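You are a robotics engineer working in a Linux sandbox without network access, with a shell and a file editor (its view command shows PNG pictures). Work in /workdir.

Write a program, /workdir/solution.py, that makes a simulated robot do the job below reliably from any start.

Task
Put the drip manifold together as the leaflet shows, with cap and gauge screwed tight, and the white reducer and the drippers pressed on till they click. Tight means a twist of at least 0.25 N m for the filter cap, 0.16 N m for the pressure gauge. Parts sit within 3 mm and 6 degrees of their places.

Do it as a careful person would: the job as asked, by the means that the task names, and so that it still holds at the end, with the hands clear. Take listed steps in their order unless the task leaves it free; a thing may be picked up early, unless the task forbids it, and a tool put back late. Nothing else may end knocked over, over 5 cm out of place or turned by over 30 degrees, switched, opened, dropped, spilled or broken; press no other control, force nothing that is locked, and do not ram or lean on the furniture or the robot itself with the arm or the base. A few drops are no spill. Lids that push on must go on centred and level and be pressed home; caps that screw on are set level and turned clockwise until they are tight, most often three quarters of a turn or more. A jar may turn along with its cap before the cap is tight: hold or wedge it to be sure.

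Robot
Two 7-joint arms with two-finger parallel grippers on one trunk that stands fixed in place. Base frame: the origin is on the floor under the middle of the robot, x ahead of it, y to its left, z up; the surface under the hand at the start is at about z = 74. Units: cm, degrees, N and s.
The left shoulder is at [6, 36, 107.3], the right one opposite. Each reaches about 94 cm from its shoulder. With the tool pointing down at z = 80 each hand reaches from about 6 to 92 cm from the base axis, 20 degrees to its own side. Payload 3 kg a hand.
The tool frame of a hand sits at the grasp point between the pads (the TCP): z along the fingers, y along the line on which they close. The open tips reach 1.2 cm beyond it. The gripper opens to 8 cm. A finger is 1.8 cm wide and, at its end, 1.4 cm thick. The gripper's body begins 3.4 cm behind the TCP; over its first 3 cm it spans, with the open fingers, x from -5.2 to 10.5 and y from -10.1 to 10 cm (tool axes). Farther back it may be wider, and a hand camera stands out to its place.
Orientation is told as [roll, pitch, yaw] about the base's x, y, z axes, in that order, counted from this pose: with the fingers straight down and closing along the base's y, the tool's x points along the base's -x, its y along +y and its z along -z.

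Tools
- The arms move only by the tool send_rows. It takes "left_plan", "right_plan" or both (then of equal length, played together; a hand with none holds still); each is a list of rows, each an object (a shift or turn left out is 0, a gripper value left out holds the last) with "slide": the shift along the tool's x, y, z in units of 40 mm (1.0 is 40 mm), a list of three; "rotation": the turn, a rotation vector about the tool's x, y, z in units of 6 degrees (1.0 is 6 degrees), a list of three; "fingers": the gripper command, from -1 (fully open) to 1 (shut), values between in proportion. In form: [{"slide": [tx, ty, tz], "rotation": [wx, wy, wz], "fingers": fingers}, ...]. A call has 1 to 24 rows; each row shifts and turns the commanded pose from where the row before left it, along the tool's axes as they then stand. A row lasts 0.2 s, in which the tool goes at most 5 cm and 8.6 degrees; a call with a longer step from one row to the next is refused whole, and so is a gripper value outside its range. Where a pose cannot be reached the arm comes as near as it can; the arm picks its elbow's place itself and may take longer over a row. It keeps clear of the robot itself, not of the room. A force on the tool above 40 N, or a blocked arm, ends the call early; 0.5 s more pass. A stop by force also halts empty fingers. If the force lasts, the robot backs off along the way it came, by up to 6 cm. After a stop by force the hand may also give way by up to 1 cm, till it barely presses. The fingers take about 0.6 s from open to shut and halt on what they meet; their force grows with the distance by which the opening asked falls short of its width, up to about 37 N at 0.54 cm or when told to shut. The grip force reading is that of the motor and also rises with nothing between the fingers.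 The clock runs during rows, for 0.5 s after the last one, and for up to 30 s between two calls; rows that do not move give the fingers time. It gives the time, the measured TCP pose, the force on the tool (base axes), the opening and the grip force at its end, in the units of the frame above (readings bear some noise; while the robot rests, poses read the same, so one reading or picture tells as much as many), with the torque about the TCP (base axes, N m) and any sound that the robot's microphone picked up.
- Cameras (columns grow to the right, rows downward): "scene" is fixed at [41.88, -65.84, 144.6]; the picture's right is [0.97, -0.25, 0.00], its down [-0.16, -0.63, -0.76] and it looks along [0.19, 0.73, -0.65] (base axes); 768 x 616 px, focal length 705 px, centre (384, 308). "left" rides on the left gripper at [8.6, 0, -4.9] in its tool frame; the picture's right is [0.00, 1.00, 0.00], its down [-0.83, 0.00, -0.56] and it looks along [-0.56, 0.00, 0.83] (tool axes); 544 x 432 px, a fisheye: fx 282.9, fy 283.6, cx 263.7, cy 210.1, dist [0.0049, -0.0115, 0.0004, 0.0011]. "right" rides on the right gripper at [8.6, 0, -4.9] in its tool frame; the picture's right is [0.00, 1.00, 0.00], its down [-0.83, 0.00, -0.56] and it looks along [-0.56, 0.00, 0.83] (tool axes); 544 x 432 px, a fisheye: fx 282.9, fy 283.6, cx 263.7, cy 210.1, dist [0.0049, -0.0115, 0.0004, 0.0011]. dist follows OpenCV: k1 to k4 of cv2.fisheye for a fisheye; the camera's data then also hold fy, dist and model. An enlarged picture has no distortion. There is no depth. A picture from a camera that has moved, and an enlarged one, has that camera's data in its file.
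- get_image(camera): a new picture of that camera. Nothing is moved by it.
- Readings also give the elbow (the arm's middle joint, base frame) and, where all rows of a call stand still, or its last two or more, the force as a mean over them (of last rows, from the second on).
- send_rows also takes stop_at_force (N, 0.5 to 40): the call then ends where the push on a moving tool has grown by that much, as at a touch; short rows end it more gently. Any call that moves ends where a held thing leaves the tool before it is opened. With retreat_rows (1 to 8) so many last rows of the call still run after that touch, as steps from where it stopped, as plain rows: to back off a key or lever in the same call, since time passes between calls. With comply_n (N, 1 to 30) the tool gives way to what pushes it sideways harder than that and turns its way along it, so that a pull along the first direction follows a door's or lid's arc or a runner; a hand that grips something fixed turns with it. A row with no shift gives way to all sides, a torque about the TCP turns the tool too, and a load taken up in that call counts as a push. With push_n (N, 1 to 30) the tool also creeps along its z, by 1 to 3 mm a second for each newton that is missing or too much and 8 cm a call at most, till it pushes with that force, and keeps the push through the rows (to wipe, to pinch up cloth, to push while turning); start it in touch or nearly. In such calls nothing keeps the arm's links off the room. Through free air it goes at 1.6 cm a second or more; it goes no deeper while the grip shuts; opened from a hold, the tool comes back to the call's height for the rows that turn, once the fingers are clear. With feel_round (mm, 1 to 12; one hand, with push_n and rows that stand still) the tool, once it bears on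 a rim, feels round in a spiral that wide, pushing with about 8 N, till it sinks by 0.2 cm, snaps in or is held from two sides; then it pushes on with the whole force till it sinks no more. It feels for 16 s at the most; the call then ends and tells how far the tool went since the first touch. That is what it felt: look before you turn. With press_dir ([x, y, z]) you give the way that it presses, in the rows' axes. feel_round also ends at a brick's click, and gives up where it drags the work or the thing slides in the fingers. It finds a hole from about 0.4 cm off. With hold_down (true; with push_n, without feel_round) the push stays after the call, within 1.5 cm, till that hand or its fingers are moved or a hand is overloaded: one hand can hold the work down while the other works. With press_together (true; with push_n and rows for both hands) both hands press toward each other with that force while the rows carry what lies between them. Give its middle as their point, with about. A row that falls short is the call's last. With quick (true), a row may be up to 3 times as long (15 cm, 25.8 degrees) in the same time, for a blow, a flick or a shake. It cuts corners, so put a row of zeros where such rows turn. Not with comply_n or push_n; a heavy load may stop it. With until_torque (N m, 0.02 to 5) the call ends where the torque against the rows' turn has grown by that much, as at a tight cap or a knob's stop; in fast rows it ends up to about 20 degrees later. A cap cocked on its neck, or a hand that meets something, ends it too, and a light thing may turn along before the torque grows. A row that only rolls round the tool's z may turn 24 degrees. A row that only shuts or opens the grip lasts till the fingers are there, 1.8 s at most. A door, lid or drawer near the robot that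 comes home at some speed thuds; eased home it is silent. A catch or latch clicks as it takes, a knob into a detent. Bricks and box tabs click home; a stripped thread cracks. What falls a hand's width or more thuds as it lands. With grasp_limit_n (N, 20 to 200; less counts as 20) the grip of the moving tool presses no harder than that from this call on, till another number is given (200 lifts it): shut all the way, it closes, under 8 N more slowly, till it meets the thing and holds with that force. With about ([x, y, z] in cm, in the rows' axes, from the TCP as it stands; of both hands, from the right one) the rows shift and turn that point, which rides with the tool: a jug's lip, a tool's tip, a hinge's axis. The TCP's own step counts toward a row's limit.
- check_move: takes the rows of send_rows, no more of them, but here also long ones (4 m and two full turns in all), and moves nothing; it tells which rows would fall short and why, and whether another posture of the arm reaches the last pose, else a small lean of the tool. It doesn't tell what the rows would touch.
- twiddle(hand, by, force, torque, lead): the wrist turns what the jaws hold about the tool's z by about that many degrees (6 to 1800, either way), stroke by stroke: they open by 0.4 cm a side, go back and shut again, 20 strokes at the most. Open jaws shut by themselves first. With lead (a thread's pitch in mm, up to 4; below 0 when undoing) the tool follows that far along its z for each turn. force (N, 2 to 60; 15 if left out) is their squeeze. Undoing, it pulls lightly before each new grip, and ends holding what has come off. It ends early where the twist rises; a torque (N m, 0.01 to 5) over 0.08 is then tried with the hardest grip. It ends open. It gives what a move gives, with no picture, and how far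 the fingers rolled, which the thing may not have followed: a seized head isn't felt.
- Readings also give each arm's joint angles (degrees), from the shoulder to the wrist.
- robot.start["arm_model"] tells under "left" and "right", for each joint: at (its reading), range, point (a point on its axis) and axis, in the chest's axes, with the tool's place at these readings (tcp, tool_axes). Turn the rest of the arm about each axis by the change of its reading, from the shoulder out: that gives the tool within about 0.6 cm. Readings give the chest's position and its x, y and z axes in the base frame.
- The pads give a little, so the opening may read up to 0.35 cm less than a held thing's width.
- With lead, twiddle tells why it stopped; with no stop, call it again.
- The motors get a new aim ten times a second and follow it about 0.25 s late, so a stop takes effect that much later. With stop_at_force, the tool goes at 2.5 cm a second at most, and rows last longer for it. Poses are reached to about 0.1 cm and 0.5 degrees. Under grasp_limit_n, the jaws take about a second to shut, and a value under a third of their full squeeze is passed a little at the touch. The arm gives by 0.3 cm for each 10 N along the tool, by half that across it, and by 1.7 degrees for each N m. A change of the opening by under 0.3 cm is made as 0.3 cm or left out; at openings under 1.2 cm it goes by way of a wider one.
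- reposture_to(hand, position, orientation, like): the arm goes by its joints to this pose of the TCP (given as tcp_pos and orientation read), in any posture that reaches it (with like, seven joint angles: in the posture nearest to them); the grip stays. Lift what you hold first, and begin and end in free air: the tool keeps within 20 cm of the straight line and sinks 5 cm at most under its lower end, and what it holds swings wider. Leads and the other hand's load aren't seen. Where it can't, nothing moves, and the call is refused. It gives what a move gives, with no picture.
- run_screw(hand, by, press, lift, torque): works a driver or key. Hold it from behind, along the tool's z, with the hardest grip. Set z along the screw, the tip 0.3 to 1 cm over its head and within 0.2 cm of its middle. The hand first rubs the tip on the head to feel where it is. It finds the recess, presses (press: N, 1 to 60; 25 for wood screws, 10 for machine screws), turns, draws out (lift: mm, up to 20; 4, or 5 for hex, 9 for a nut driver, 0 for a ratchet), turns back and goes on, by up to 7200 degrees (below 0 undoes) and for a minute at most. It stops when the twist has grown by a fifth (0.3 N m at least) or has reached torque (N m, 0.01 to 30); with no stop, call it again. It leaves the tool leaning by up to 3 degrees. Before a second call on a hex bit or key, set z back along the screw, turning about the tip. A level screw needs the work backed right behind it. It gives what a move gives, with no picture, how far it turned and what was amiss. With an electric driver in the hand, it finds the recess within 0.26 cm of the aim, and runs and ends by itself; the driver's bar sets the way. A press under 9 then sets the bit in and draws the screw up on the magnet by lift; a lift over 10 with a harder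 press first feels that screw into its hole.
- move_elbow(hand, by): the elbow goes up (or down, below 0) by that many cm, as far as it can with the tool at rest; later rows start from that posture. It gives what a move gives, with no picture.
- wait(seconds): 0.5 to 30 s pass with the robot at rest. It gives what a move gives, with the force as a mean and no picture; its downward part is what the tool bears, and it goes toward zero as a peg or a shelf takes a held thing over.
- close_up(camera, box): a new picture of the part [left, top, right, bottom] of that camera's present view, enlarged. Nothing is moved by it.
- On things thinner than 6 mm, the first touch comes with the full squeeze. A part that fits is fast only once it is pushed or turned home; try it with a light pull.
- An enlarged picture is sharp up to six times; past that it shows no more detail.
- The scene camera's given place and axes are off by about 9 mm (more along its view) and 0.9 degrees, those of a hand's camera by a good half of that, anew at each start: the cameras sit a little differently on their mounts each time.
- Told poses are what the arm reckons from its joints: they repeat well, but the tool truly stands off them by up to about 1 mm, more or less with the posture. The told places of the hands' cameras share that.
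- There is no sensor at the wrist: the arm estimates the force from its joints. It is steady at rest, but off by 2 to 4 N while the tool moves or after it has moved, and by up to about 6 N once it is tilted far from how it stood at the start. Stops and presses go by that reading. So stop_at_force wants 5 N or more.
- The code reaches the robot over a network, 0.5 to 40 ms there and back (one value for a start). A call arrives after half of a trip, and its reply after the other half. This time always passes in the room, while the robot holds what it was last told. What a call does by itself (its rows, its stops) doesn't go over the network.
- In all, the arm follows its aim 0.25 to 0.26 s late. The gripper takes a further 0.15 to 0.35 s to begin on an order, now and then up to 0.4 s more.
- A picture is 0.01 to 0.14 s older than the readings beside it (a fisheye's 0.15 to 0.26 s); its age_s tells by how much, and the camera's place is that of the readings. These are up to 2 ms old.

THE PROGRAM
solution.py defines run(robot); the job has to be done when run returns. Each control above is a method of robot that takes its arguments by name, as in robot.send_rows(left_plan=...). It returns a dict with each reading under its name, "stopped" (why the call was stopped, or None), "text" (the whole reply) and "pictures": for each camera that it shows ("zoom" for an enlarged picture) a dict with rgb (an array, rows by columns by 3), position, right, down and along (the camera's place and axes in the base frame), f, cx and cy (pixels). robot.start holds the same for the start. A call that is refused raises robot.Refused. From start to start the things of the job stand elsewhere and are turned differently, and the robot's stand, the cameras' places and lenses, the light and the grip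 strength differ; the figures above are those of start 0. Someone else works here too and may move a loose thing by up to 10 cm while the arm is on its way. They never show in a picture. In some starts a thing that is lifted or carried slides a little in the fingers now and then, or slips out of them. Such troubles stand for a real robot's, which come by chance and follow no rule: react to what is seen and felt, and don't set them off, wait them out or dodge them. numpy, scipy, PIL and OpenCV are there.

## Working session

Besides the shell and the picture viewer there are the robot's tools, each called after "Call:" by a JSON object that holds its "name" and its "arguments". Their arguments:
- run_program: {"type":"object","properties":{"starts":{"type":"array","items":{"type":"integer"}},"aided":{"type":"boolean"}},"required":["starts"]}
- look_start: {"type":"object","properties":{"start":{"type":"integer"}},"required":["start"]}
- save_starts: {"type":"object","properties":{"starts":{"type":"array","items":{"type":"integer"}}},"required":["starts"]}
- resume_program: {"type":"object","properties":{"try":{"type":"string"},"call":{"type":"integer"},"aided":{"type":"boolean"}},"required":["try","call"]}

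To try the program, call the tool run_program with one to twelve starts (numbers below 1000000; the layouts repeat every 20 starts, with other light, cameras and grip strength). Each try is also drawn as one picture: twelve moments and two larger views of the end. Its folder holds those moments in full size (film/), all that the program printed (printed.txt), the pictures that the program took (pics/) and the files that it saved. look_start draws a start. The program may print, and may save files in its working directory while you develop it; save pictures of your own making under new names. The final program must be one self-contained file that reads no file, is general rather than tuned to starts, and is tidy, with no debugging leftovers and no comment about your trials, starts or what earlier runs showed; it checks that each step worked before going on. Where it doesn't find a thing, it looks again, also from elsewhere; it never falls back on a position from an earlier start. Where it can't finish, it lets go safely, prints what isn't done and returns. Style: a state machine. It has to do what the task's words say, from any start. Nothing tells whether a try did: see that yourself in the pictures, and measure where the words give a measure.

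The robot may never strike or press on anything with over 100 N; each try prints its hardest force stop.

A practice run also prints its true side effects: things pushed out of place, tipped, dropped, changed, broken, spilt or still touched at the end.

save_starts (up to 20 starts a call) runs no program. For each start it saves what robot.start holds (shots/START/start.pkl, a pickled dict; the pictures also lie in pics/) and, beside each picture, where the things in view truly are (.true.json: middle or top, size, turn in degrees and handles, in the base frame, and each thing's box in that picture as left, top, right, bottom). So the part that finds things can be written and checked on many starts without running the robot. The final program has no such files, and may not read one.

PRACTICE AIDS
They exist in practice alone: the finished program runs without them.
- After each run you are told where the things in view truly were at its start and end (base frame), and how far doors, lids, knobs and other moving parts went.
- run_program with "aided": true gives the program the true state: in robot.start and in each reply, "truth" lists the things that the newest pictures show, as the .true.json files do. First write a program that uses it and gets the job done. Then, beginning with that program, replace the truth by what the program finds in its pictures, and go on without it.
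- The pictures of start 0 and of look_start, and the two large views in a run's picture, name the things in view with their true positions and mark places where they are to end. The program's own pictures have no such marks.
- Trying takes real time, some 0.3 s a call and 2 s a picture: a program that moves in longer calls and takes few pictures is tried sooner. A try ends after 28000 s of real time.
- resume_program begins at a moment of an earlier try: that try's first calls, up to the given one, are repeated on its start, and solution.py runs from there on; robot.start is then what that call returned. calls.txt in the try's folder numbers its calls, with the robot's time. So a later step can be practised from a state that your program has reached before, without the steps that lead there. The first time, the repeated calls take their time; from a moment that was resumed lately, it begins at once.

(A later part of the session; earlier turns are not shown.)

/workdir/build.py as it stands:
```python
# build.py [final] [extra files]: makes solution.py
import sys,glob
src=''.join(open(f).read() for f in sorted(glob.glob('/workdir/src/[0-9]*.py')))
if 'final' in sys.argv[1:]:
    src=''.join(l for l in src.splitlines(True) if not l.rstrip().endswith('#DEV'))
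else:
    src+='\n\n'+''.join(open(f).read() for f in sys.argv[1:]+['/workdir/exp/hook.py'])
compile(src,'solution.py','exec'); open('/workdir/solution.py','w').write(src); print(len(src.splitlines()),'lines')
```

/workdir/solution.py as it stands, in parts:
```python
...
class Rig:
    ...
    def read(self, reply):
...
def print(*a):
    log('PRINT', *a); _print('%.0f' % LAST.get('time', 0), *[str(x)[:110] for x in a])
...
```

```bash
cd /workdir && for s in 340 341 342 343; do echo "--- $s"; grep -E "== |TEST|twists|PRINT|check |in hand [0-9]" runs/035_start$s/log.txt | sed 's/ J\[[^]]*\]//' | cut -c1-130 | awk '{ if ($2=="==") printf "%s ", $3; else print "\n" $0 }' | grep -v '^$' | head -90; done | cut -c1-200 | head -230
```

```text
--- 340
SURVEY CALIBRATE MAP CHOOSE LOOK PICK BRING 
  95.2 PRINT TEST drop filter at [77.08 27.63 84.71] rel [ 3.09 26.41 10.75]
  99.8 PRINT trouble in BRING: the filter slipped
RECOVER SURVEY MAP CHOOSE LOOK PICK SET_DOWN CHOOSE LOOK PICK HAND_OVER BRING 
 215.0 in hand 0.99 [-0.02  0.01  0.07] turn 0.8 [-0.01  0.01  2.8 ] [-0.01 -0.   -1.  ]
LET_GO 
 223.9 PRINT TEST force REGRIP filter
REGRIP LET_GO CHECK 
 237.4 check 1.03 [-0.   -0.03 -0.03] lean 0.2
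CHOOSE LOOK PICK SET_DOWN CHOOSE LOOK PICK BRING 
 285.5 in hand 1.03 [-0.13  0.   -0.11] turn 1.6 [-0.13 -2.14  0.89] [-0.    0.03 -1.  ]
LAY CHECK 
 293.8 check 1.00 [-0.14  0.08  1.18] lean 14.5
 298.3 check 0.95 [-0.08  0.02  1.09] lean 20.5
LEVEL CHECK 
 317.3 check 1.03 [-0.02  0.01  0.01] lean 0.4
CHOOSE LOOK PICK BRING 
 339.4 PRINT TEST drop cap at [62.76 11.91 83.34] rel [-11.24  10.69   9.38]
 344.9 PRINT trouble in BRING: the cap slipped
RECOVER SURVEY MAP CHOOSE LOOK PICK BRING 
 393.9 in hand 0.87 [-0.01  0.    0.01] turn 1.3 [0.04 0.   0.69] [ 0.02 -0.01 -1.  ]
SCREW 
 458.9 twists [0.26 0.18 0.68 0.79] 0.48 L [73.96 17.04 83.47] y171 t0 F[0.3 2.8 3.3] M[-0.66  0.26 -0.14] w4.95
 458.9 PRINT the cap resists with 0.48 N m
 460.8 PRINT TEST force REGRIP cap
REGRIP SCREW 
 489.8 twists [0.3  0.23 0.24 0.59] 0.34 L [74.02 17.04 83.16] y30 t0 F[-1.2  2.8  1.2] M[-0.63 -0.5  -0.25] w4.80
 489.8 PRINT the cap resists with 0.34 N m
CHECK 
 493.7 check 0.99 [0.   0.06 0.02] lean 0.3
CHOOSE LOOK PICK BRING 
 509.4 PRINT TEST drop gauge at [59.68 18.55 89.06] rel [-14.32  17.34  15.1 ]
 514.6 PRINT trouble in BRING: the gauge slipped
RECOVER SURVEY MAP CHOOSE LOOK PICK BRING 
 565.7 in hand 0.89 [-0.1   0.    0.13] turn 1.3 [-0.15  0.    1.02] [ 0.02 -0.   -1.  ]
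SCREW 
 687.6 twists [0.65 0.48 0.51 0.76] 0.6 L [74.01 10.83 81.89] y-87 t0 F[-1.1  0.2  0.1] M[ 0.04 -0.11 -0.31] w4.13
 687.6 PRINT the gauge resists with 0.60 N m
 689.4 PRINT TEST force UNSCREW gauge
UNSCREW BRING 
 824.5 in hand 0.89 [ 0.02 -0.    0.12] turn 1.3 [ 0.02 -0.    1.12] [ 0.02  0.   -1.  ]
SCREW 
 946.1 twists [0.19 0.29 0.45 0.39] 0.33 L [73.98 10.83 81.89] y-94 t-0 F[-1.   2.   1.5] M[-0.11 -0.11  0.01] w4.17
 946.1 PRINT the gauge resists with 0.33 N m
CHECK 
 950.0 check 0.98 [-0.   -0.03 -0.05] lean 1.3
CHOOSE LOOK PICK SET_DOWN 
 970.1 PRINT trouble in SET_DOWN: the reducer slipped out of the fingers
RECOVER SURVEY MAP CHOOSE LOOK PICK SET_DOWN CHOOSE LOOK PICK HAND_OVER BRING 
1084.6 in hand 0.88 [-0.07  0.    0.09] turn 0.8 [-0.11  0.    0.7 ] [-0.01  0.   -1.  ]
PRESS 
1096.0 PRINT TEST force REGRIP reducer
REGRIP PRESS CHECK 
1111.7 check 1.01 [-0.02  0.01  0.01] lean 0.8
FINISH 
1120.0 PRINT Not fitted: red dripper, red dripper, green dripper, green dripper, yellow dripper, yellow dripper
--- 341
SURVEY CALIBRATE MAP CHOOSE LOOK PICK SET_DOWN CHOOSE LOOK PICK BRING 
 133.6 PRINT TEST drop filter at [78.27 22.99 89.2 ] rel [ 9.22 21.71 15.21]
 138.0 PRINT trouble in BRING: the filter slipped
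RECOVER SURVEY MAP CHOOSE LOOK PICK SET_DOWN CHOOSE LOOK PICK HAND_OVER BRING 
 258.7 in hand 1.01 [-0.07  0.01  0.07] turn 0.4 [0.01 0.01 2.7 ] [-0. -0. -1.]
LET_GO 
 268.1 PRINT TEST force REGRIP filter
REGRIP LET_GO CHECK 
 280.9 check 1.03 [ 0.01 -0.01 -0.01] lean 0.2
CHOOSE LOOK PICK SET_DOWN CHOOSE LOOK PICK BRING 
 328.0 in hand 1.01 [-0.05  0.03  0.04] turn 0.2 [-0.07 -2.11  1.01] [-0.  0. -1.]
LAY CHECK 
 336.0 check 1.01 [ 0.05 -0.03  0.8 ] lean 13.4
 339.9 check 1.02 [-0.01 -0.    1.05] lean 14.4
LEVEL CHECK 
 359.8 check 1.03 [-0.05 -0.05  0.04] lean 0.7
CHOOSE LOOK PICK BRING 
 376.1 PRINT TEST drop cap at [67.5  40.5  83.84] rel [-1.53 39.24  9.85]
 381.1 PRINT trouble in BRING: the cap slipped
RECOVER SURVEY MAP CHOOSE LOOK PICK SET_DOWN CHOOSE LOOK CHOOSE LOOK PICK HAND_OVER BRING 
 499.1 in hand 0.87 [-0.    0.01  0.06] turn 0.3 [0.02 0.01 0.87] [-0. -0. -1.]
SCREW 
 562.5 twists [0.36 0.64 0.69 0.94] 0.66 L [69.04 17.07 83.42] y170 t0 F[-0.2 -0.5  1.5] M[-0.18  0.14 -0.29] w4.97
 562.5 PRINT the cap resists with 0.66 N m
 564.4 PRINT TEST force REGRIP cap
REGRIP SCREW 
 592.1 twists [0.21 0.65 0.61 0.47] 0.48 L [69.18 17.18 83.23] y40 t0 F[ 2.3 -0.9 -1.1] M[-0.05  0.04 -0.35] w4.97
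 592.1 PRINT the cap resists with 0.48 N m
CHECK 
 596.6 check 1.00 [-0.02  0.04  0.06] lean 0.5
CHOOSE LOOK PICK BRING 
 612.7 PRINT TEST drop gauge at [57.13  3.14 82.37] rel [-11.96   1.89   8.38]
 617.0 PRINT trouble in BRING: the gauge slipped
RECOVER SURVEY MAP CHOOSE LOOK PICK BRING 
 668.4 in hand 0.90 [ 0.36  0.   -0.06] turn 1.5 [ 0.42 -0.    0.93] [ 0.02  0.   -1.  ]
SCREW 
 778.6 twists [0.32 0.25 0.44 0.38] 0.35 L [69.07 10.84 82.04] y-56 t0 F[ 0.4  0.5 -0.5] M[0.27 0.24 0.01] w4.13
 778.6 PRINT the gauge resists with 0.35 N m
 780.8 PRINT TEST force UNSCREW gauge
UNSCREW BRING 
 901.9 in hand 0.99 [0.03 0.   0.17] turn 1.3 [0.03 0.   1.17] [ 0.02 -0.   -1.  ]
SCREW 
1011.8 twists [0.47 0.49 0.41 0.05] 0.36 L [69.1  10.77 82.02] y-56 t0 F[-1.4 -0.2  0.5] M[ 0.12 -0.21  0.1 ] w4.13
1011.8 PRINT the gauge resists with 0.35 N m
CHECK 
1015.8 check 0.92 [-0.01 -0.01 -0.03] lean 0.9
CHOOSE LOOK PICK SET_DOWN CHOOSE LOOK PICK HAND_OVER BRING 
1096.4 in hand 0.88 [-0.03 -0.    0.07] turn 0.1 [-0.07 -0.    0.71] [ 0.    0.01 -1.  ]
PRESS 
1107.6 PRINT TEST force REGRIP reducer
REGRIP PRESS CHECK 
1123.0 check 1.03 [-0.01  0.02  0.06] lean 0.4
FINISH 
1131.5 PRINT Not fitted: red dripper, red dripper, green dripper, green dripper, yellow dripper, yellow dripper
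--- 342
SURVEY CALIBRATE MAP CHOOSE LOOK PICK BRING 
  85.8 PRINT TEST drop filter at [72.48 13.92 86.59] rel [ 3.52 32.72 12.59]
  90.6 PRINT trouble in BRING: the filter slipped
RECOVER SURVEY MAP CHOOSE LOOK PICK HAND_OVER BRING 
 163.7 in hand 0.99 [0.03 0.01 0.02] turn 0.0 [-0.06  0.01  2.74] [ 0. -0. -1.]
LET_GO 
 172.7 PRINT TEST force REGRIP filter
REGRIP LET_GO CHECK 
 185.7 check 1.03 [-0.01  0.01  0.01] lean 0.9
CHOOSE LOOK PICK SET_DOWN CHOOSE LOOK PICK BRING 
 237.7 in hand 1.03 [-0.04 -0.02  0.02] turn 0.4 [-0.02 -2.16  0.98] [-0. -0. -1.]
LAY CHECK 
 246.3 check 1.00 [ 0.04 -0.1   1.17] lean 20.7
 250.8 check 1.03 [ 0.02 -0.1   1.21] lean 20.1
LEVEL CHECK 
 267.9 check 1.03 [ 0.   -0.03  0.01] lean 1.1
CHOOSE LOOK PICK BRING 
 286.8 PRINT TEST drop cap at [69.88 14.03 83.28] rel [ 0.92 32.84  9.28]
 292.2 PRINT trouble in BRING: the cap slipped
RECOVER SURVEY MAP CHOOSE LOOK PICK BRING 
 338.0 in hand 0.89 [-0.03 -0.01  0.02] turn 2.0 [-0.02 -0.01  0.71] [ 0.03  0.01 -1.  ]
SCREW 
 401.4 twists [0.66 0.67 0.55 0.74] 0.66 L [69.   -2.98 83.43] y160 t0 F[ 0.1  3.4 -1.6] M[-0.1   0.11 -0.16] w4.96
 401.4 PRINT the cap resists with 0.66 N m
 403.6 PRINT TEST force REGRIP cap
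REGRIP SCREW 
 433.6 twists [0.29 0.29 0.07 0.73] 0.34 L [68.99 -2.99 82.97] y14 t0 F[1.  0.7 1.1] M[ 0.01  0.03 -0.04] w4.90
 433.6 PRINT the cap resists with 0.35 N m
CHECK 
 437.9 check 0.92 [ 0.1   0.   -0.01] lean 0.5
CHOOSE LOOK PICK BRING 
 455.1 PRINT TEST drop gauge at [69.12 26.64 89.15] rel [ 0.2  45.45 15.15]
 460.8 PRINT trouble in BRING: the gauge slipped
RECOVER SURVEY MAP CHOOSE LOOK PICK BRING 
 511.1 in hand 1.00 [-0.07 -0.01  0.48] turn 1.7 [-0.05 -0.01  1.45] [ 0.03  0.   -1.  ]
SCREW 
 624.9 twists [0.39 0.33 0.21 0.35] 0.32 L [69.07 -9.22 82.03] y-60 t-0 F[ 0.   2.5 -0.6] M[-0.25  0.    0.12] w4.12
 624.9 PRINT the gauge resists with 0.32 N m
 626.7 PRINT TEST force UNSCREW gauge
UNSCREW BRING 
 748.9 in hand 1.00 [ 0.07 -0.01  0.12] turn 1.8 [ 0.07 -0.01  1.12] [ 0.03  0.   -1.  ]
SCREW 
 858.9 twists [0.19 0.41 0.35 0.3 ] 0.31 L [69.04 -9.25 82.05] y-60 t-0 F[ 1.7  1.7 -0.5] M[-0.12  0.13  0.01] w4.14
 858.9 PRINT the gauge resists with 0.31 N m
CHECK 
 862.8 check 0.92 [ 0.    0.02 -0.01] lean 0.9
CHOOSE LOOK PICK HAND_OVER BRING 
 912.1 in hand 0.88 [-0.14 -0.01  0.13] turn 1.6 [-0.17 -0.01  0.71] [-0.03  0.01 -1.  ]
PRESS 
 923.6 PRINT TEST force REGRIP reducer
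REGRIP PRESS CHECK 
 939.1 check 1.02 [-0.01  0.04  0.07] lean 1.0
FINISH 
 948.2 PRINT Not fitted: red dripper, red dripper, green dripper, green dripper, yellow dripper, yellow dripper
--- 343
SURVEY CALIBRATE MAP CHOOSE LOOK PICK BRING 
  76.9 PRINT TEST drop filter at [71.94 22.4  86.14] rel [-2.1  36.29 12.13]
  82.0 PRINT trouble in BRING: the filter slipped
RECOVER SURVEY MAP CHOOSE LOOK PICK BRING 
 128.8 in hand 0.97 [-0.03  0.   -0.05] turn 0.6 [0.02 0.01 2.76] [-0.01 -0.   -1.  ]
LET_GO 
 137.9 PRINT TEST force REGRIP filter
REGRIP LET_GO CHECK 
 150.8 check 1.03 [-0.03 -0.02 -0.06] lean 1.2
CHOOSE LOOK PICK SET_DOWN CHOOSE LOOK PICK BRING 
 199.6 in hand 1.03 [-0.11  0.   -0.  ] turn 0.4 [-0.11 -2.14  0.98] [-0.  0. -1.]
LAY CHECK 
 207.3 check 1.00 [-0.    0.12  1.44] lean 22.6
 212.6 check 0.96 [0.07 0.   1.23] lean 21.3
LEVEL CHECK 
 233.7 check 1.03 [ 0.06  0.06 -0.08] lean 1.2
CHOOSE LOOK PICK BRING 
 250.7 PRINT TEST drop cap at [55.74  7.3  85.18] rel [-18.27  21.16  11.17]
 256.5 PRINT trouble in BRING: the cap slipped
RECOVER SURVEY MAP CHOOSE LOOK PICK BRING 
 303.8 in hand 0.93 [-0.04  0.01  0.05] turn 1.0 [-0.03  0.01  0.77] [ 0.02  0.   -1.  ]
SCREW 
 371.1 twists [0.71 0.68 0.25 0.59] 0.56 L [74.04  1.92 83.5 ] y161 t0 F[-0.8  0.4  0.6] M[ 0.19  0.03 -0.15] w4.98
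 371.1 PRINT the cap resists with 0.56 N m
 372.9 PRINT TEST force REGRIP cap
REGRIP SCREW 
 401.0 twists [0.45 0.4  0.58 0.49] 0.48 L [73.89  1.87 83.28] y35 t-0 F[-0.8  0.3  0. ] M[-0.25 -0.72 -0.32] w4.91
 401.0 PRINT the cap resists with 0.48 N m
CHECK 
 404.7 check 0.97 [-0.04  0.05  0.01] lean 1.1
CHOOSE LOOK PICK BRING 
 426.9 PRINT TEST drop gauge at [73.9  -4.18 89.17] rel [-0.09  9.71 15.16]
 432.3 PRINT trouble in BRING: the gauge slipped
RECOVER SURVEY MAP CHOOSE LOOK PICK BRING 
 487.6 in hand 0.72 [-0.19  0.01  0.2 ] turn 1.8 [-0.25  0.01  1.15] [ 0.03  0.   -1.  ]
SCREW 
 590.6 twists [ 0.   -0.01  0.   -0.01] -0.01 R [74.01 -4.26 81.92] y105 t-0 F[ 0.3 -0.5  0.7] M[0.08 0.1  0.  ] w4.12
 609.5 twists [0.21 0.37 0.42 0.31] 0.33 R [73.97 -4.22 81.97] y120 t-0 F[ 1.5 -0.5 -0.1] M[-0.01  0.34  0.05] w4.14
 609.5 PRINT the gauge resists with 0.33 N m
 611.6 PRINT TEST force UNSCREW gauge
UNSCREW BRING 
 743.5 in hand 0.69 [-0.03  0.01  0.16] turn 1.8 [-0.03  0.01  1.16] [ 0.03 -0.01 -1.  ]
SCREW 
 859.6 twists [0.39 0.25 0.15 0.51] 0.32 R [73.99 -4.23 81.88] y120 t0 F[ 1.1 -0.2  0.8] M[-0.04  0.31 -0.02] w4.14
 859.6 PRINT the gauge resists with 0.33 N m
CHECK 
 863.6 check 0.97 [-0.05  0.03 -0.09] lean 1.7
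CHOOSE LOOK PICK HAND_OVER BRING 
 912.8 in hand 0.88 [-0.06  0.01  0.08] turn 0.6 [0.05 0.01 0.63] [-0.15 -0.   -0.99]
PRESS 
 925.3 PRINT TEST force REGRIP reducer
REGRIP PRESS CHECK 
 943.1 check 0.96 [-0.01  0.01  0.01] lean 0.7
FINISH 
 952.8 PRINT Not fitted: red dripper, red dripper, green dripper, green dripper, yellow dripper, yellow dripper
```

View /workdir/runs/035_start343/film.png

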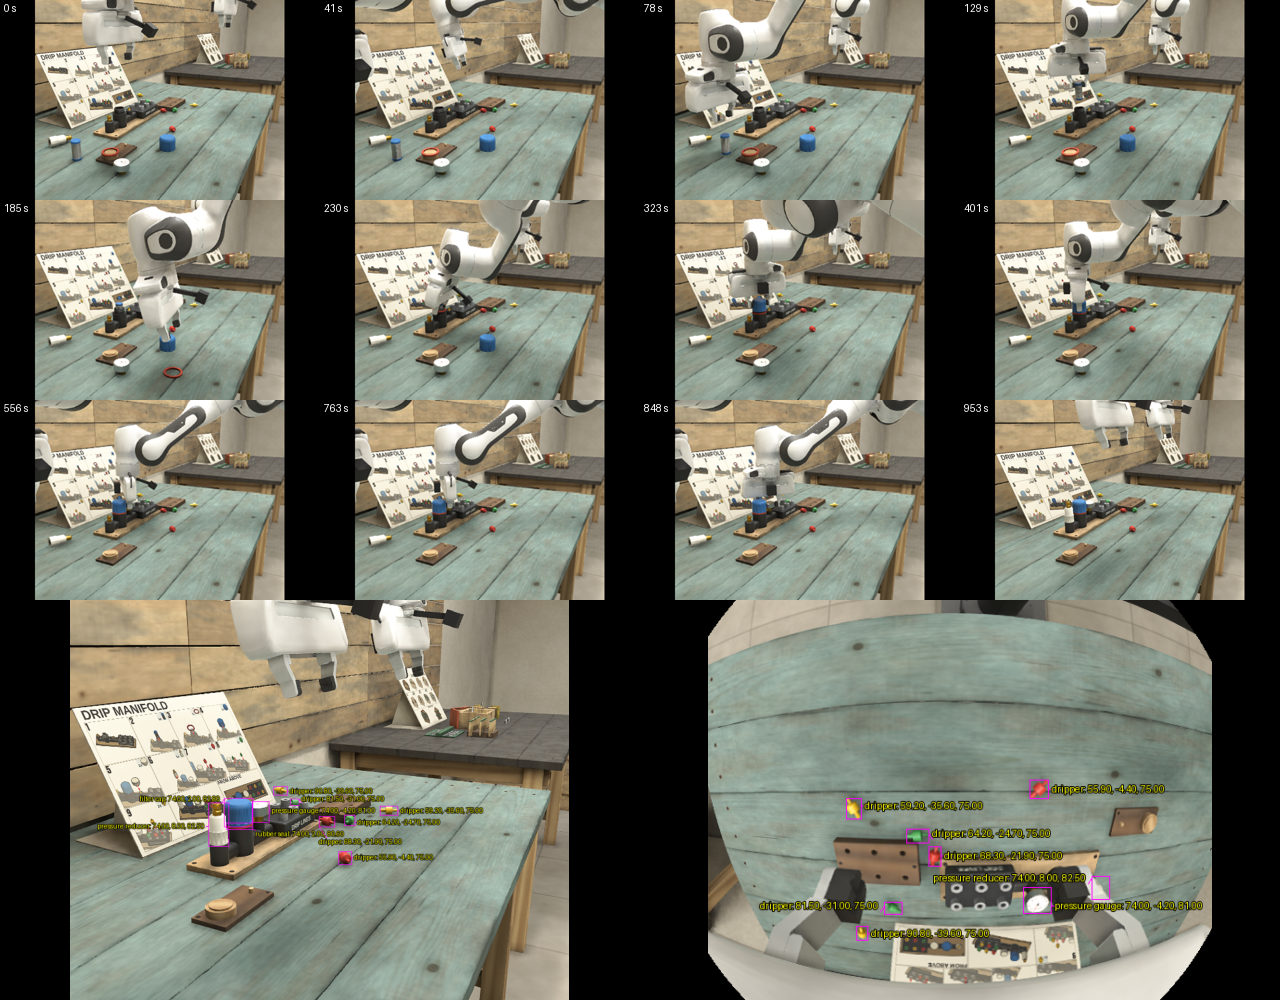

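```bash
cd /workdir && for d in runs/029_start* runs/031_start* runs/03[345]_start*; do echo "$d: $(sed 's/ J\[[^]]*\]//' $d/log.txt | grep -v '\[pic' | grep -B7 -A6 -m1 '== LAY' | grep -E 'in hand [0-9]|feel|check|grip' | cut -c8-95 | tr '\n' '|' | cut -c1-330)"; done
```

```text
runs/029_start200: in hand 1.03 [-0.    0.05 -0.03] turn 0.3 [-0.04 -2.13  0.92] [-0.01  0.01 -1.  ]|feel L [75.06 18.87 85.34] y-30 t-0 F[1.2 0.6 0.4] M[0.09 0.24 0.09] w0.64 short 0.04 |grip 1.6 L [75.06 18.87 85.35] y-30 t-0 F[1.2 0.6 0.5] M[0.1  0.24 0.1 ] w1.64|check 1.03 [ 0.02 -0.03  0.12] lean 2.1|
runs/029_start221: in hand 1.03 [-0.02  0.01  0.05] turn 0.2 [-0.04 -2.13  1.  ] [-0.01 -0.   -1.  ]|feel L [70.19 18.86 85.35] y-32 t-0 F[-1.3 -0.6  2.2] M[ 0.05 -0.23  0.2 ] w0.65 short 0|grip 1.6 L [70.18 18.86 85.35] y-32 t-0 F[-1.4 -0.6  2.2] M[ 0.04 -0.23  0.19] w1.62|check 1.03 [-0.05  0.08  0.08] lean 0.9|
runs/029_start242: in hand 1.01 [ 0.05 -0.03 -0.02] turn 0.5 [ 0.02 -2.12  1.07] [-0.01  0.   -1.  ]|feel L [70.54 -1.58 85.42] y-46 t-0 F[-0.6  3.   0.5] M[-0.28 -0.06 -0.04] w0.62 short 0|grip 1.6 L [70.55 -1.58 85.43] y-46 t-0 F[-0.6  2.9  0.7] M[-0.29 -0.06 -0.05] w1.63|check 1.03 [-0.03  0.    0.06] lean 2.2|
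runs/029_start263: in hand 1.03 [ 0.03  0.   -0.05] turn 0.0 [-0.   -2.14  1.06] [ 0. -0. -1.]|feel L [75.5   3.73 85.34] y-42 t0 F[-0.5  1.   0.8] M[-0.14  0.02 -0.03] w0.62 short 0.|grip 1.6 L [75.57  3.77 85.32] y-42 t0 F[-0.7  0.3  0.4] M[-0.01  0.   -0.02] w1.62|check 1.00 [0.24 0.02 1.31] lean 29.7|check 0.99 [0.22 0.01 1.32] lean 30.0|
runs/031_start306: in hand 1.03 [-0.05  0.02  0.07] turn 0.5 [-0.05 -2.12  1.03] [ 0.   -0.01 -1.  ]|feel L [75.14 13.74 85.3 ] y-35 t0 F[-0.6  0.8 -0.5] M[-0.01 -0.03 -0.03] w0.62 short 0.|grip 1.6 L [75.13 13.73 85.31] y-35 t-0 F[-1.2 -0.1 -0.1] M[ 0.06 -0.1   0.  ] w1.63|check 1.00 [-0.06  0.09  1.05] lean 21.8|check 0.91 [-0.    0.04  0.88] le
runs/031_start311: in hand 1.03 [-0.05  0.01 -0.04] turn 0.4 [-0.08 -2.13  0.94] [-0.  0. -1.]|feel L [70.23  8.64 85.4 ] y-40 t-0 F[ 0.  -0.5  1.2] M[ 0.04 -0.11  0.03] w0.65 short 0|grip 1.6 L [70.25  8.68 85.39] y-40 t-0 F[-0.1 -1.   0.6] M[ 0.14 -0.11  0.  ] w1.63|check 1.00 [-0.12 -0.    1.32] lean 21.6|check 1.01 [-0.1  -0.04  1.26] lean 21.
runs/031_start316: in hand 1.01 [-0.05  0.02 -0.01] turn 0.3 [-0.09 -2.12  0.97] [ 0.  0. -1.]|feel L [70.18 18.89 85.32] y-32 t0 F[-0.6  0.3  2. ] M[-0.16 -0.07  0.  ] w0.63 short 0.|grip 1.6 L [70.18 18.89 85.32] y-32 t0 F[-0.6  0.4  2. ] M[-0.17 -0.07  0.01] w1.63|check 1.03 [-0.02  0.03  0.08] lean 1.1|
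runs/031_start317: in hand 1.03 [-0.06  0.01 -0.02] turn 0.3 [-0.01 -2.13  0.98] [-0.01  0.   -1.  ]|feel L [70.17 18.88 85.28] y-32 t-0 F[ 0.   0.8 -0.1] M[-0.01 -0.33  0.06] w0.60 short 0|grip 1.6 L [70.17 18.88 85.28] y-32 t-0 F[ 0.   0.8 -0.1] M[-0.03 -0.33  0.04] w1.61|check 1.03 [-0.11  0.08  0.06] lean 1.7|
runs/033_start304: in hand 1.01 [ 0.03  0.01 -0.06] turn 0.4 [-0.03 -2.13  0.93] [-0.    0.01 -1.  ]|feel L [75.16 13.76 85.29] y-34 t-0 F[ 1.  -0.6  1.4] M[0.23 0.2  0.09] w0.65 short 0.01|grip 1.6 L [75.16 13.75 85.3 ] y-34 t-0 F[ 1.5 -0.8  1. ] M[0.28 0.22 0.06] w1.63|check 1.03 [0.12 0.07 0.09] lean 1.8|
runs/033_start308: in hand 1.03 [-0.01  0.   -0.  ] turn 0.4 [ 0.   -2.14  0.97] [-0.    0.01 -1.  ]|feel L [70.55 -1.53 85.34] y-47 t-0 F[-1.7 -2.2  0.4] M[ 0.21 -0.04  0.04] w0.63 short 0|grip 1.6 L [70.55 -1.53 85.34] y-47 t-0 F[-1.8 -2.1  0.5] M[ 0.2  -0.05  0.03] w1.63|check 1.03 [-0.01 -0.02  0.05] lean 0.8|
runs/033_start309: in hand 1.03 [-0.14  0.    0.08] turn 0.2 [-0.12 -2.14  1.05] [-0.01  0.   -1.  ]|feel R [72.6  -1.39 85.32] y41 t-0 F[-1.4 -1.1 -0.1] M[ 0.02 -0.01 -0.15] w0.64 short 0.|grip 1.6 R [72.61 -1.39 85.32] y41 t-0 F[-2.   0.2 -0.1] M[-0.13 -0.11 -0.13] w1.63|check 1.00 [-0.16 -0.08  1.27] lean 17.9|check 1.03 [-0.13 -0.08  1.22] lea
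runs/033_start312: in hand 1.03 [-0.01 -0.   -0.06] turn 0.4 [-0.01 -2.14  0.95] [-0.01  0.   -1.  ]|feel L [70.36  8.62 85.28] y-40 t-1 F[-0.6 -0.8  3.3] M[-0.02 -0.08  0.04] w0.62 short 0|grip 1.6 L [70.37  8.62 85.28] y-40 t-0 F[ 0.  -0.6  3.5] M[-0.01 -0.03  0.  ] w1.62|check 1.03 [-0.01  0.04  0.08] lean 1.4|
runs/034_start313: in hand 1.03 [-0.05  0.03 -0.03] turn 0.4 [-0.06 -2.11  0.95] [-0. -0. -1.]|feel L [70.33  8.69 85.33] y-40 t-0 F[1.8 0.8 0.7] M[-0.12  0.23  0.04] w0.64 short 0.06|grip 1.6 L [70.33  8.69 85.33] y-40 t-0 F[1.8 0.8 0.7] M[-0.12  0.24  0.04] w1.65|check 1.03 [-0.08  0.07  0.13] lean 1.4|
runs/034_start314: in hand 1.03 [-0.14  0.01  0.08] turn 0.6 [-0.11 -2.13  1.01] [-0.01  0.   -1.  ]|feel L [75.14 18.8  85.36] y-30 t-0 F[-0.1  0.5 -0.5] M[ 0.07 -0.03  0.1 ] w0.62 short 0|grip 1.6 L [75.14 18.8  85.36] y-31 t-0 F[ 0.8 -1.   0. ] M[0.22 0.09 0.1 ] w1.62|check 1.03 [-0.01  0.1   0.04] lean 2.5|
runs/034_start318: in hand 1.03 [-0.02  0.   -0.03] turn 0.4 [-0.01 -2.14  0.95] [-0.01  0.01 -1.  ]|feel L [70.45  3.57 85.29] y-43 t-1 F[-2.7  1.1  0.6] M[-0.22 -0.33 -0.02] w0.63 short 0|grip 1.6 L [70.44  3.55 85.31] y-44 t-0 F[-1.3  1.8  0.4] M[-0.23 -0.24 -0.04] w1.65|check 1.03 [ 0.03 -0.03  0.09] lean 0.9|
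runs/034_start319: in hand 1.03 [-0.15 -0.01  0.27] turn 0.3 [-0.12 -2.15  1.24] [-0.01  0.   -1.  ]|feel L [70.48 -1.47 85.57] y-47 t-1 F[-1.  -2.   2.4] M[ 0.23 -0.04  0.17] w0.61 short 0|grip 1.6 L [70.49 -1.47 85.57] y-47 t-1 F[ 0.8 -1.5  2.7] M[0.15 0.14 0.12] w1.62|check 1.00 [-0.37  0.29  1.57] lean 35.7|check 0.97 [-0.21  0.11  1.14] lean 
runs/035_start340: in hand 1.03 [-0.13  0.   -0.11] turn 1.6 [-0.13 -2.14  0.89] [-0.    0.03 -1.  ]|feel L [74.96 18.88 85.31] y-31 t-0 F[-1.1  1.8  1.4] M[-0.17 -0.04  0.  ] w0.62 short 0|grip 1.6 L [74.95 18.87 85.32] y-31 t0 F[-0.4  0.7  3.2] M[-0.13 -0.07  0.02] w1.64|check 1.00 [-0.14  0.08  1.18] lean 14.5|check 0.95 [-0.08  0.02  1.09] lea
runs/035_start341: in hand 1.01 [-0.05  0.03  0.04] turn 0.2 [-0.07 -2.11  1.01] [-0.  0. -1.]|feel L [70.16 18.94 85.35] y-32 t-0 F[-0.2 -1.   0.4] M[ 0.39 -0.16 -0.03] w0.65 short 0|grip 1.6 L [70.16 18.94 85.35] y-32 t-0 F[-0.2 -1.   0.5] M[ 0.37 -0.13 -0.04] w1.64|check 1.01 [ 0.05 -0.03  0.8 ] lean 13.4|check 1.02 [-0.01 -0.    1.05] lean 14.
runs/035_start342: in hand 1.03 [-0.04 -0.02  0.02] turn 0.4 [-0.02 -2.16  0.98] [-0. -0. -1.]|feel L [70.54 -1.54 85.25] y-47 t-0 F[-0.5  1.6  0.8] M[-0.2  -0.12  0.12] w0.64 short 0|grip 1.6 L [70.55 -1.54 85.26] y-47 t-0 F[-0.5  1.6  0.8] M[-0.21 -0.12  0.13] w1.64|check 1.00 [ 0.04 -0.1   1.17] lean 20.7|check 1.03 [ 0.02 -0.1   1.21] lean 20.
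runs/035_start343: in hand 1.03 [-0.11  0.   -0.  ] turn 0.4 [-0.11 -2.14  0.98] [-0.  0. -1.]|feel L [75.4   3.53 85.3 ] y-42 t-0 F[-0.3  1.8  2. ] M[-0.11 -0.09  0.05] w0.63 short 0|grip 1.6 L [75.41  3.53 85.3 ] y-42 t0 F[-0.7  0.4  1.2] M[ 0.02 -0.11 -0.07] w1.64|check 1.00 [-0.    0.12  1.44] lean 22.6|check 0.96 [0.07 0.   1.23] lean 21.3|
```

```bash
cd /workdir && export OMP_NUM_THREADS=1 && python3 build.py final && python3 - <<'E'
import ast,re,collections
src=open('/workdir/solution.py').read()
t=ast.parse(src)
defs=set()
for n in ast.walk(t):
    if isinstance(n,(ast.FunctionDef,ast.ClassDef)): defs.add(n.name)
    elif isinstance(n,ast.Name) and isinstance(n.ctx,ast.Store): defs.add(n.id)
    elif isinstance(n,ast.Attribute) and isinstance(n.ctx,ast.Store): defs.add(n.attr)
    elif isinstance(n,ast.arg): defs.add(n.arg)
loads=collections.Counter()
for n in ast.walk(t):
    if isinstance(n,ast.Name) and isinstance(n.ctx,ast.Load): loads[n.id]+=1
    elif isinstance(n,ast.Attribute) and isinstance(n.ctx,ast.Load): loads[n.attr]+=1
print('never loaded:',sorted(d for d in defs if not loads[d]))
# per-function unused locals
for f in ast.walk(t):
    if isinstance(f,ast.FunctionDef):
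        st={n.id for n in ast.walk(f) if isinstance(n,ast.Name) and isinstance(n.ctx,ast.Store)}|{a.arg for a in f.args.args}
        ld={n.id for n in ast.walk(f) if isinstance(n,ast.Name) and isinstance(n.ctx,ast.Load)}
        u=st-ld-{'_','self'}
        if u: print(f.name,u)
for name in ['error','count','support','x','span','off','ways','bore']: print(name,loads[name])
print([ (i+1,len(l)) for i,l in enumerate(src.splitlines()) if len(l)>120])
print(re.findall(r'.*\blog\(.*',src))
E
grep -n "View(" *.py exp/*.py | grep -v "^solution" | cut -c1-150 | head -30; grep -n "\.error\|Fit(" src/*.py
```

```text
2012 lines
never loaded: ['_', '__call__', '__matmul__', 'bring', 'calibrate', 'check', 'choose', 'finish', 'hand_over', 'lay', 'let_go', 'on_level', 'pick', 'press', 'recover', 'regrip', 'screw', 'search', 'survey', 'unscrew']
open_width {'low'}
shape_at {'frame'}
error 1
count 13
support 15
x 52
span 10
off 2
ways 4
bore 4
[(598, 121), (751, 121), (1012, 121), (1273, 122), (1336, 122), (1503, 123), (1523, 127), (1724, 122), (1766, 121), (1927, 121)]
['    "any": lambda r, g, b, s: 1.5 * np.log(cv2.merge([r, g, b]) + 25),']
dev.py:29:    v=View(p,h,[Box(Frame(a,b),-h_,h_) for a,b,h_ in s['screens']] if screens else [])
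ed1.py:8:        return View(picture, hand, [*own, *hand.other.solids(0.1), *screens])''','''        return View(picture, hand, [*hand.fingers(), *han
t1.py:10:    v=View(S[i]); im,P=rect(v,80,(74,1),9,0.05)
t2.py:4:V=lambda i:View(S[i],M.get(S[i]['cam']))
t5b.py:7:            v=View(s); F=Frame(*s['poses'][h]); T=F.inverse()@v.told
exp/e3.py:4:        h.gain = colour_gain(View(robot.start['pictures'][h.name], h))
exp/tools.py:13:    v = View(rig.robot.start['pictures']['scene']) if 'scene' in rig.robot.start.get('pictures', {}) else None
src/20_view.py:168:            return Fit(x, 0.0, count, 9.0)
src/20_view.py:191:    return Fit(x, support, count, error)
```

```bash
cd /workdir && rm -rf src_035 && cp -r src src_035 && grep -n "rays\|on_level" src/*.py; python3 - <<'E'
src=open('/workdir/solution.py').read().splitlines()
for i,l in enumerate(src):
    if len(l)>120: print(i+1,l)
E
grep -n "error" src/*.py
```

```text
src/20_view.py:42:    def rays(self, pixels):
src/20_view.py:52:    def on_level(self, pixels, z):
src/20_view.py:53:        rays = self.rays(pixels)
src/20_view.py:54:        return self.camera.p + rays * (z - self.camera.p[2]) / np.minimum(rays[..., 2:], -1e-3)
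598         """Close slowly, so that a part askew between the fingers doesn't shoot off; rows at rest would wait for them."""
751         self.shaded = Shape([Piece(points, "any" if colour in (None, "white") else colour) for points, colour in pieces])
1012         return gap < 1.8 or gap < 5 and min(room(self.frame.p, other.solids()), room(other.frame.p, self.solids())) < 0.5
1273     cost = (np.interp(skew, (0, 25, 45, 57, 70, 90), (0, 2.5, 4, 7, 3.5, 2)) + abs(tilt) / 10 + abs(lean) / 4 + abs(along)
1336         depth = min((hand.load_skin() @ level.T)[:, 2].min(), (finger_skin(round(width, 1)) @ level.T)[:, 2].min() - 0.08)
1503         goals = {hand: Frame(np.multiply(place, (1, hand.side, 1)), aim(yaw * hand.side, tilt)) for hand in self.rig.hands}
1523                     if hand.reaches(pose, 1.5) and pose.p[2] > TABLE + 17 and hand_room(pose, 8.0, self.obstacles(hand)) > 2.5:
1724         seats = [seat for seat in self.seats if seat.hand is taker and -seat.tilt - tilt_of(giver.held) > NARROWEST_V - 4]
1766         """Set the part on its place, till it bears; the camera tells least well how far off it is, so try about that."""
1927             if self.progress.felt or support > 0.55 and shift < (0.4 if step.then is State.LET_GO else 0.3) and lean < 6:
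src/20_view.py:90:Fit = namedtuple("Fit", "x support count error")
src/20_view.py:149:    support, count, error = 0.0, 0, 9.0
src/20_view.py:190:        support, error = good.mean(), float(np.sqrt(np.mean(left[good] ** 2))) if good.any() else 9.0
src/20_view.py:191:    return Fit(x, support, count, error)
```

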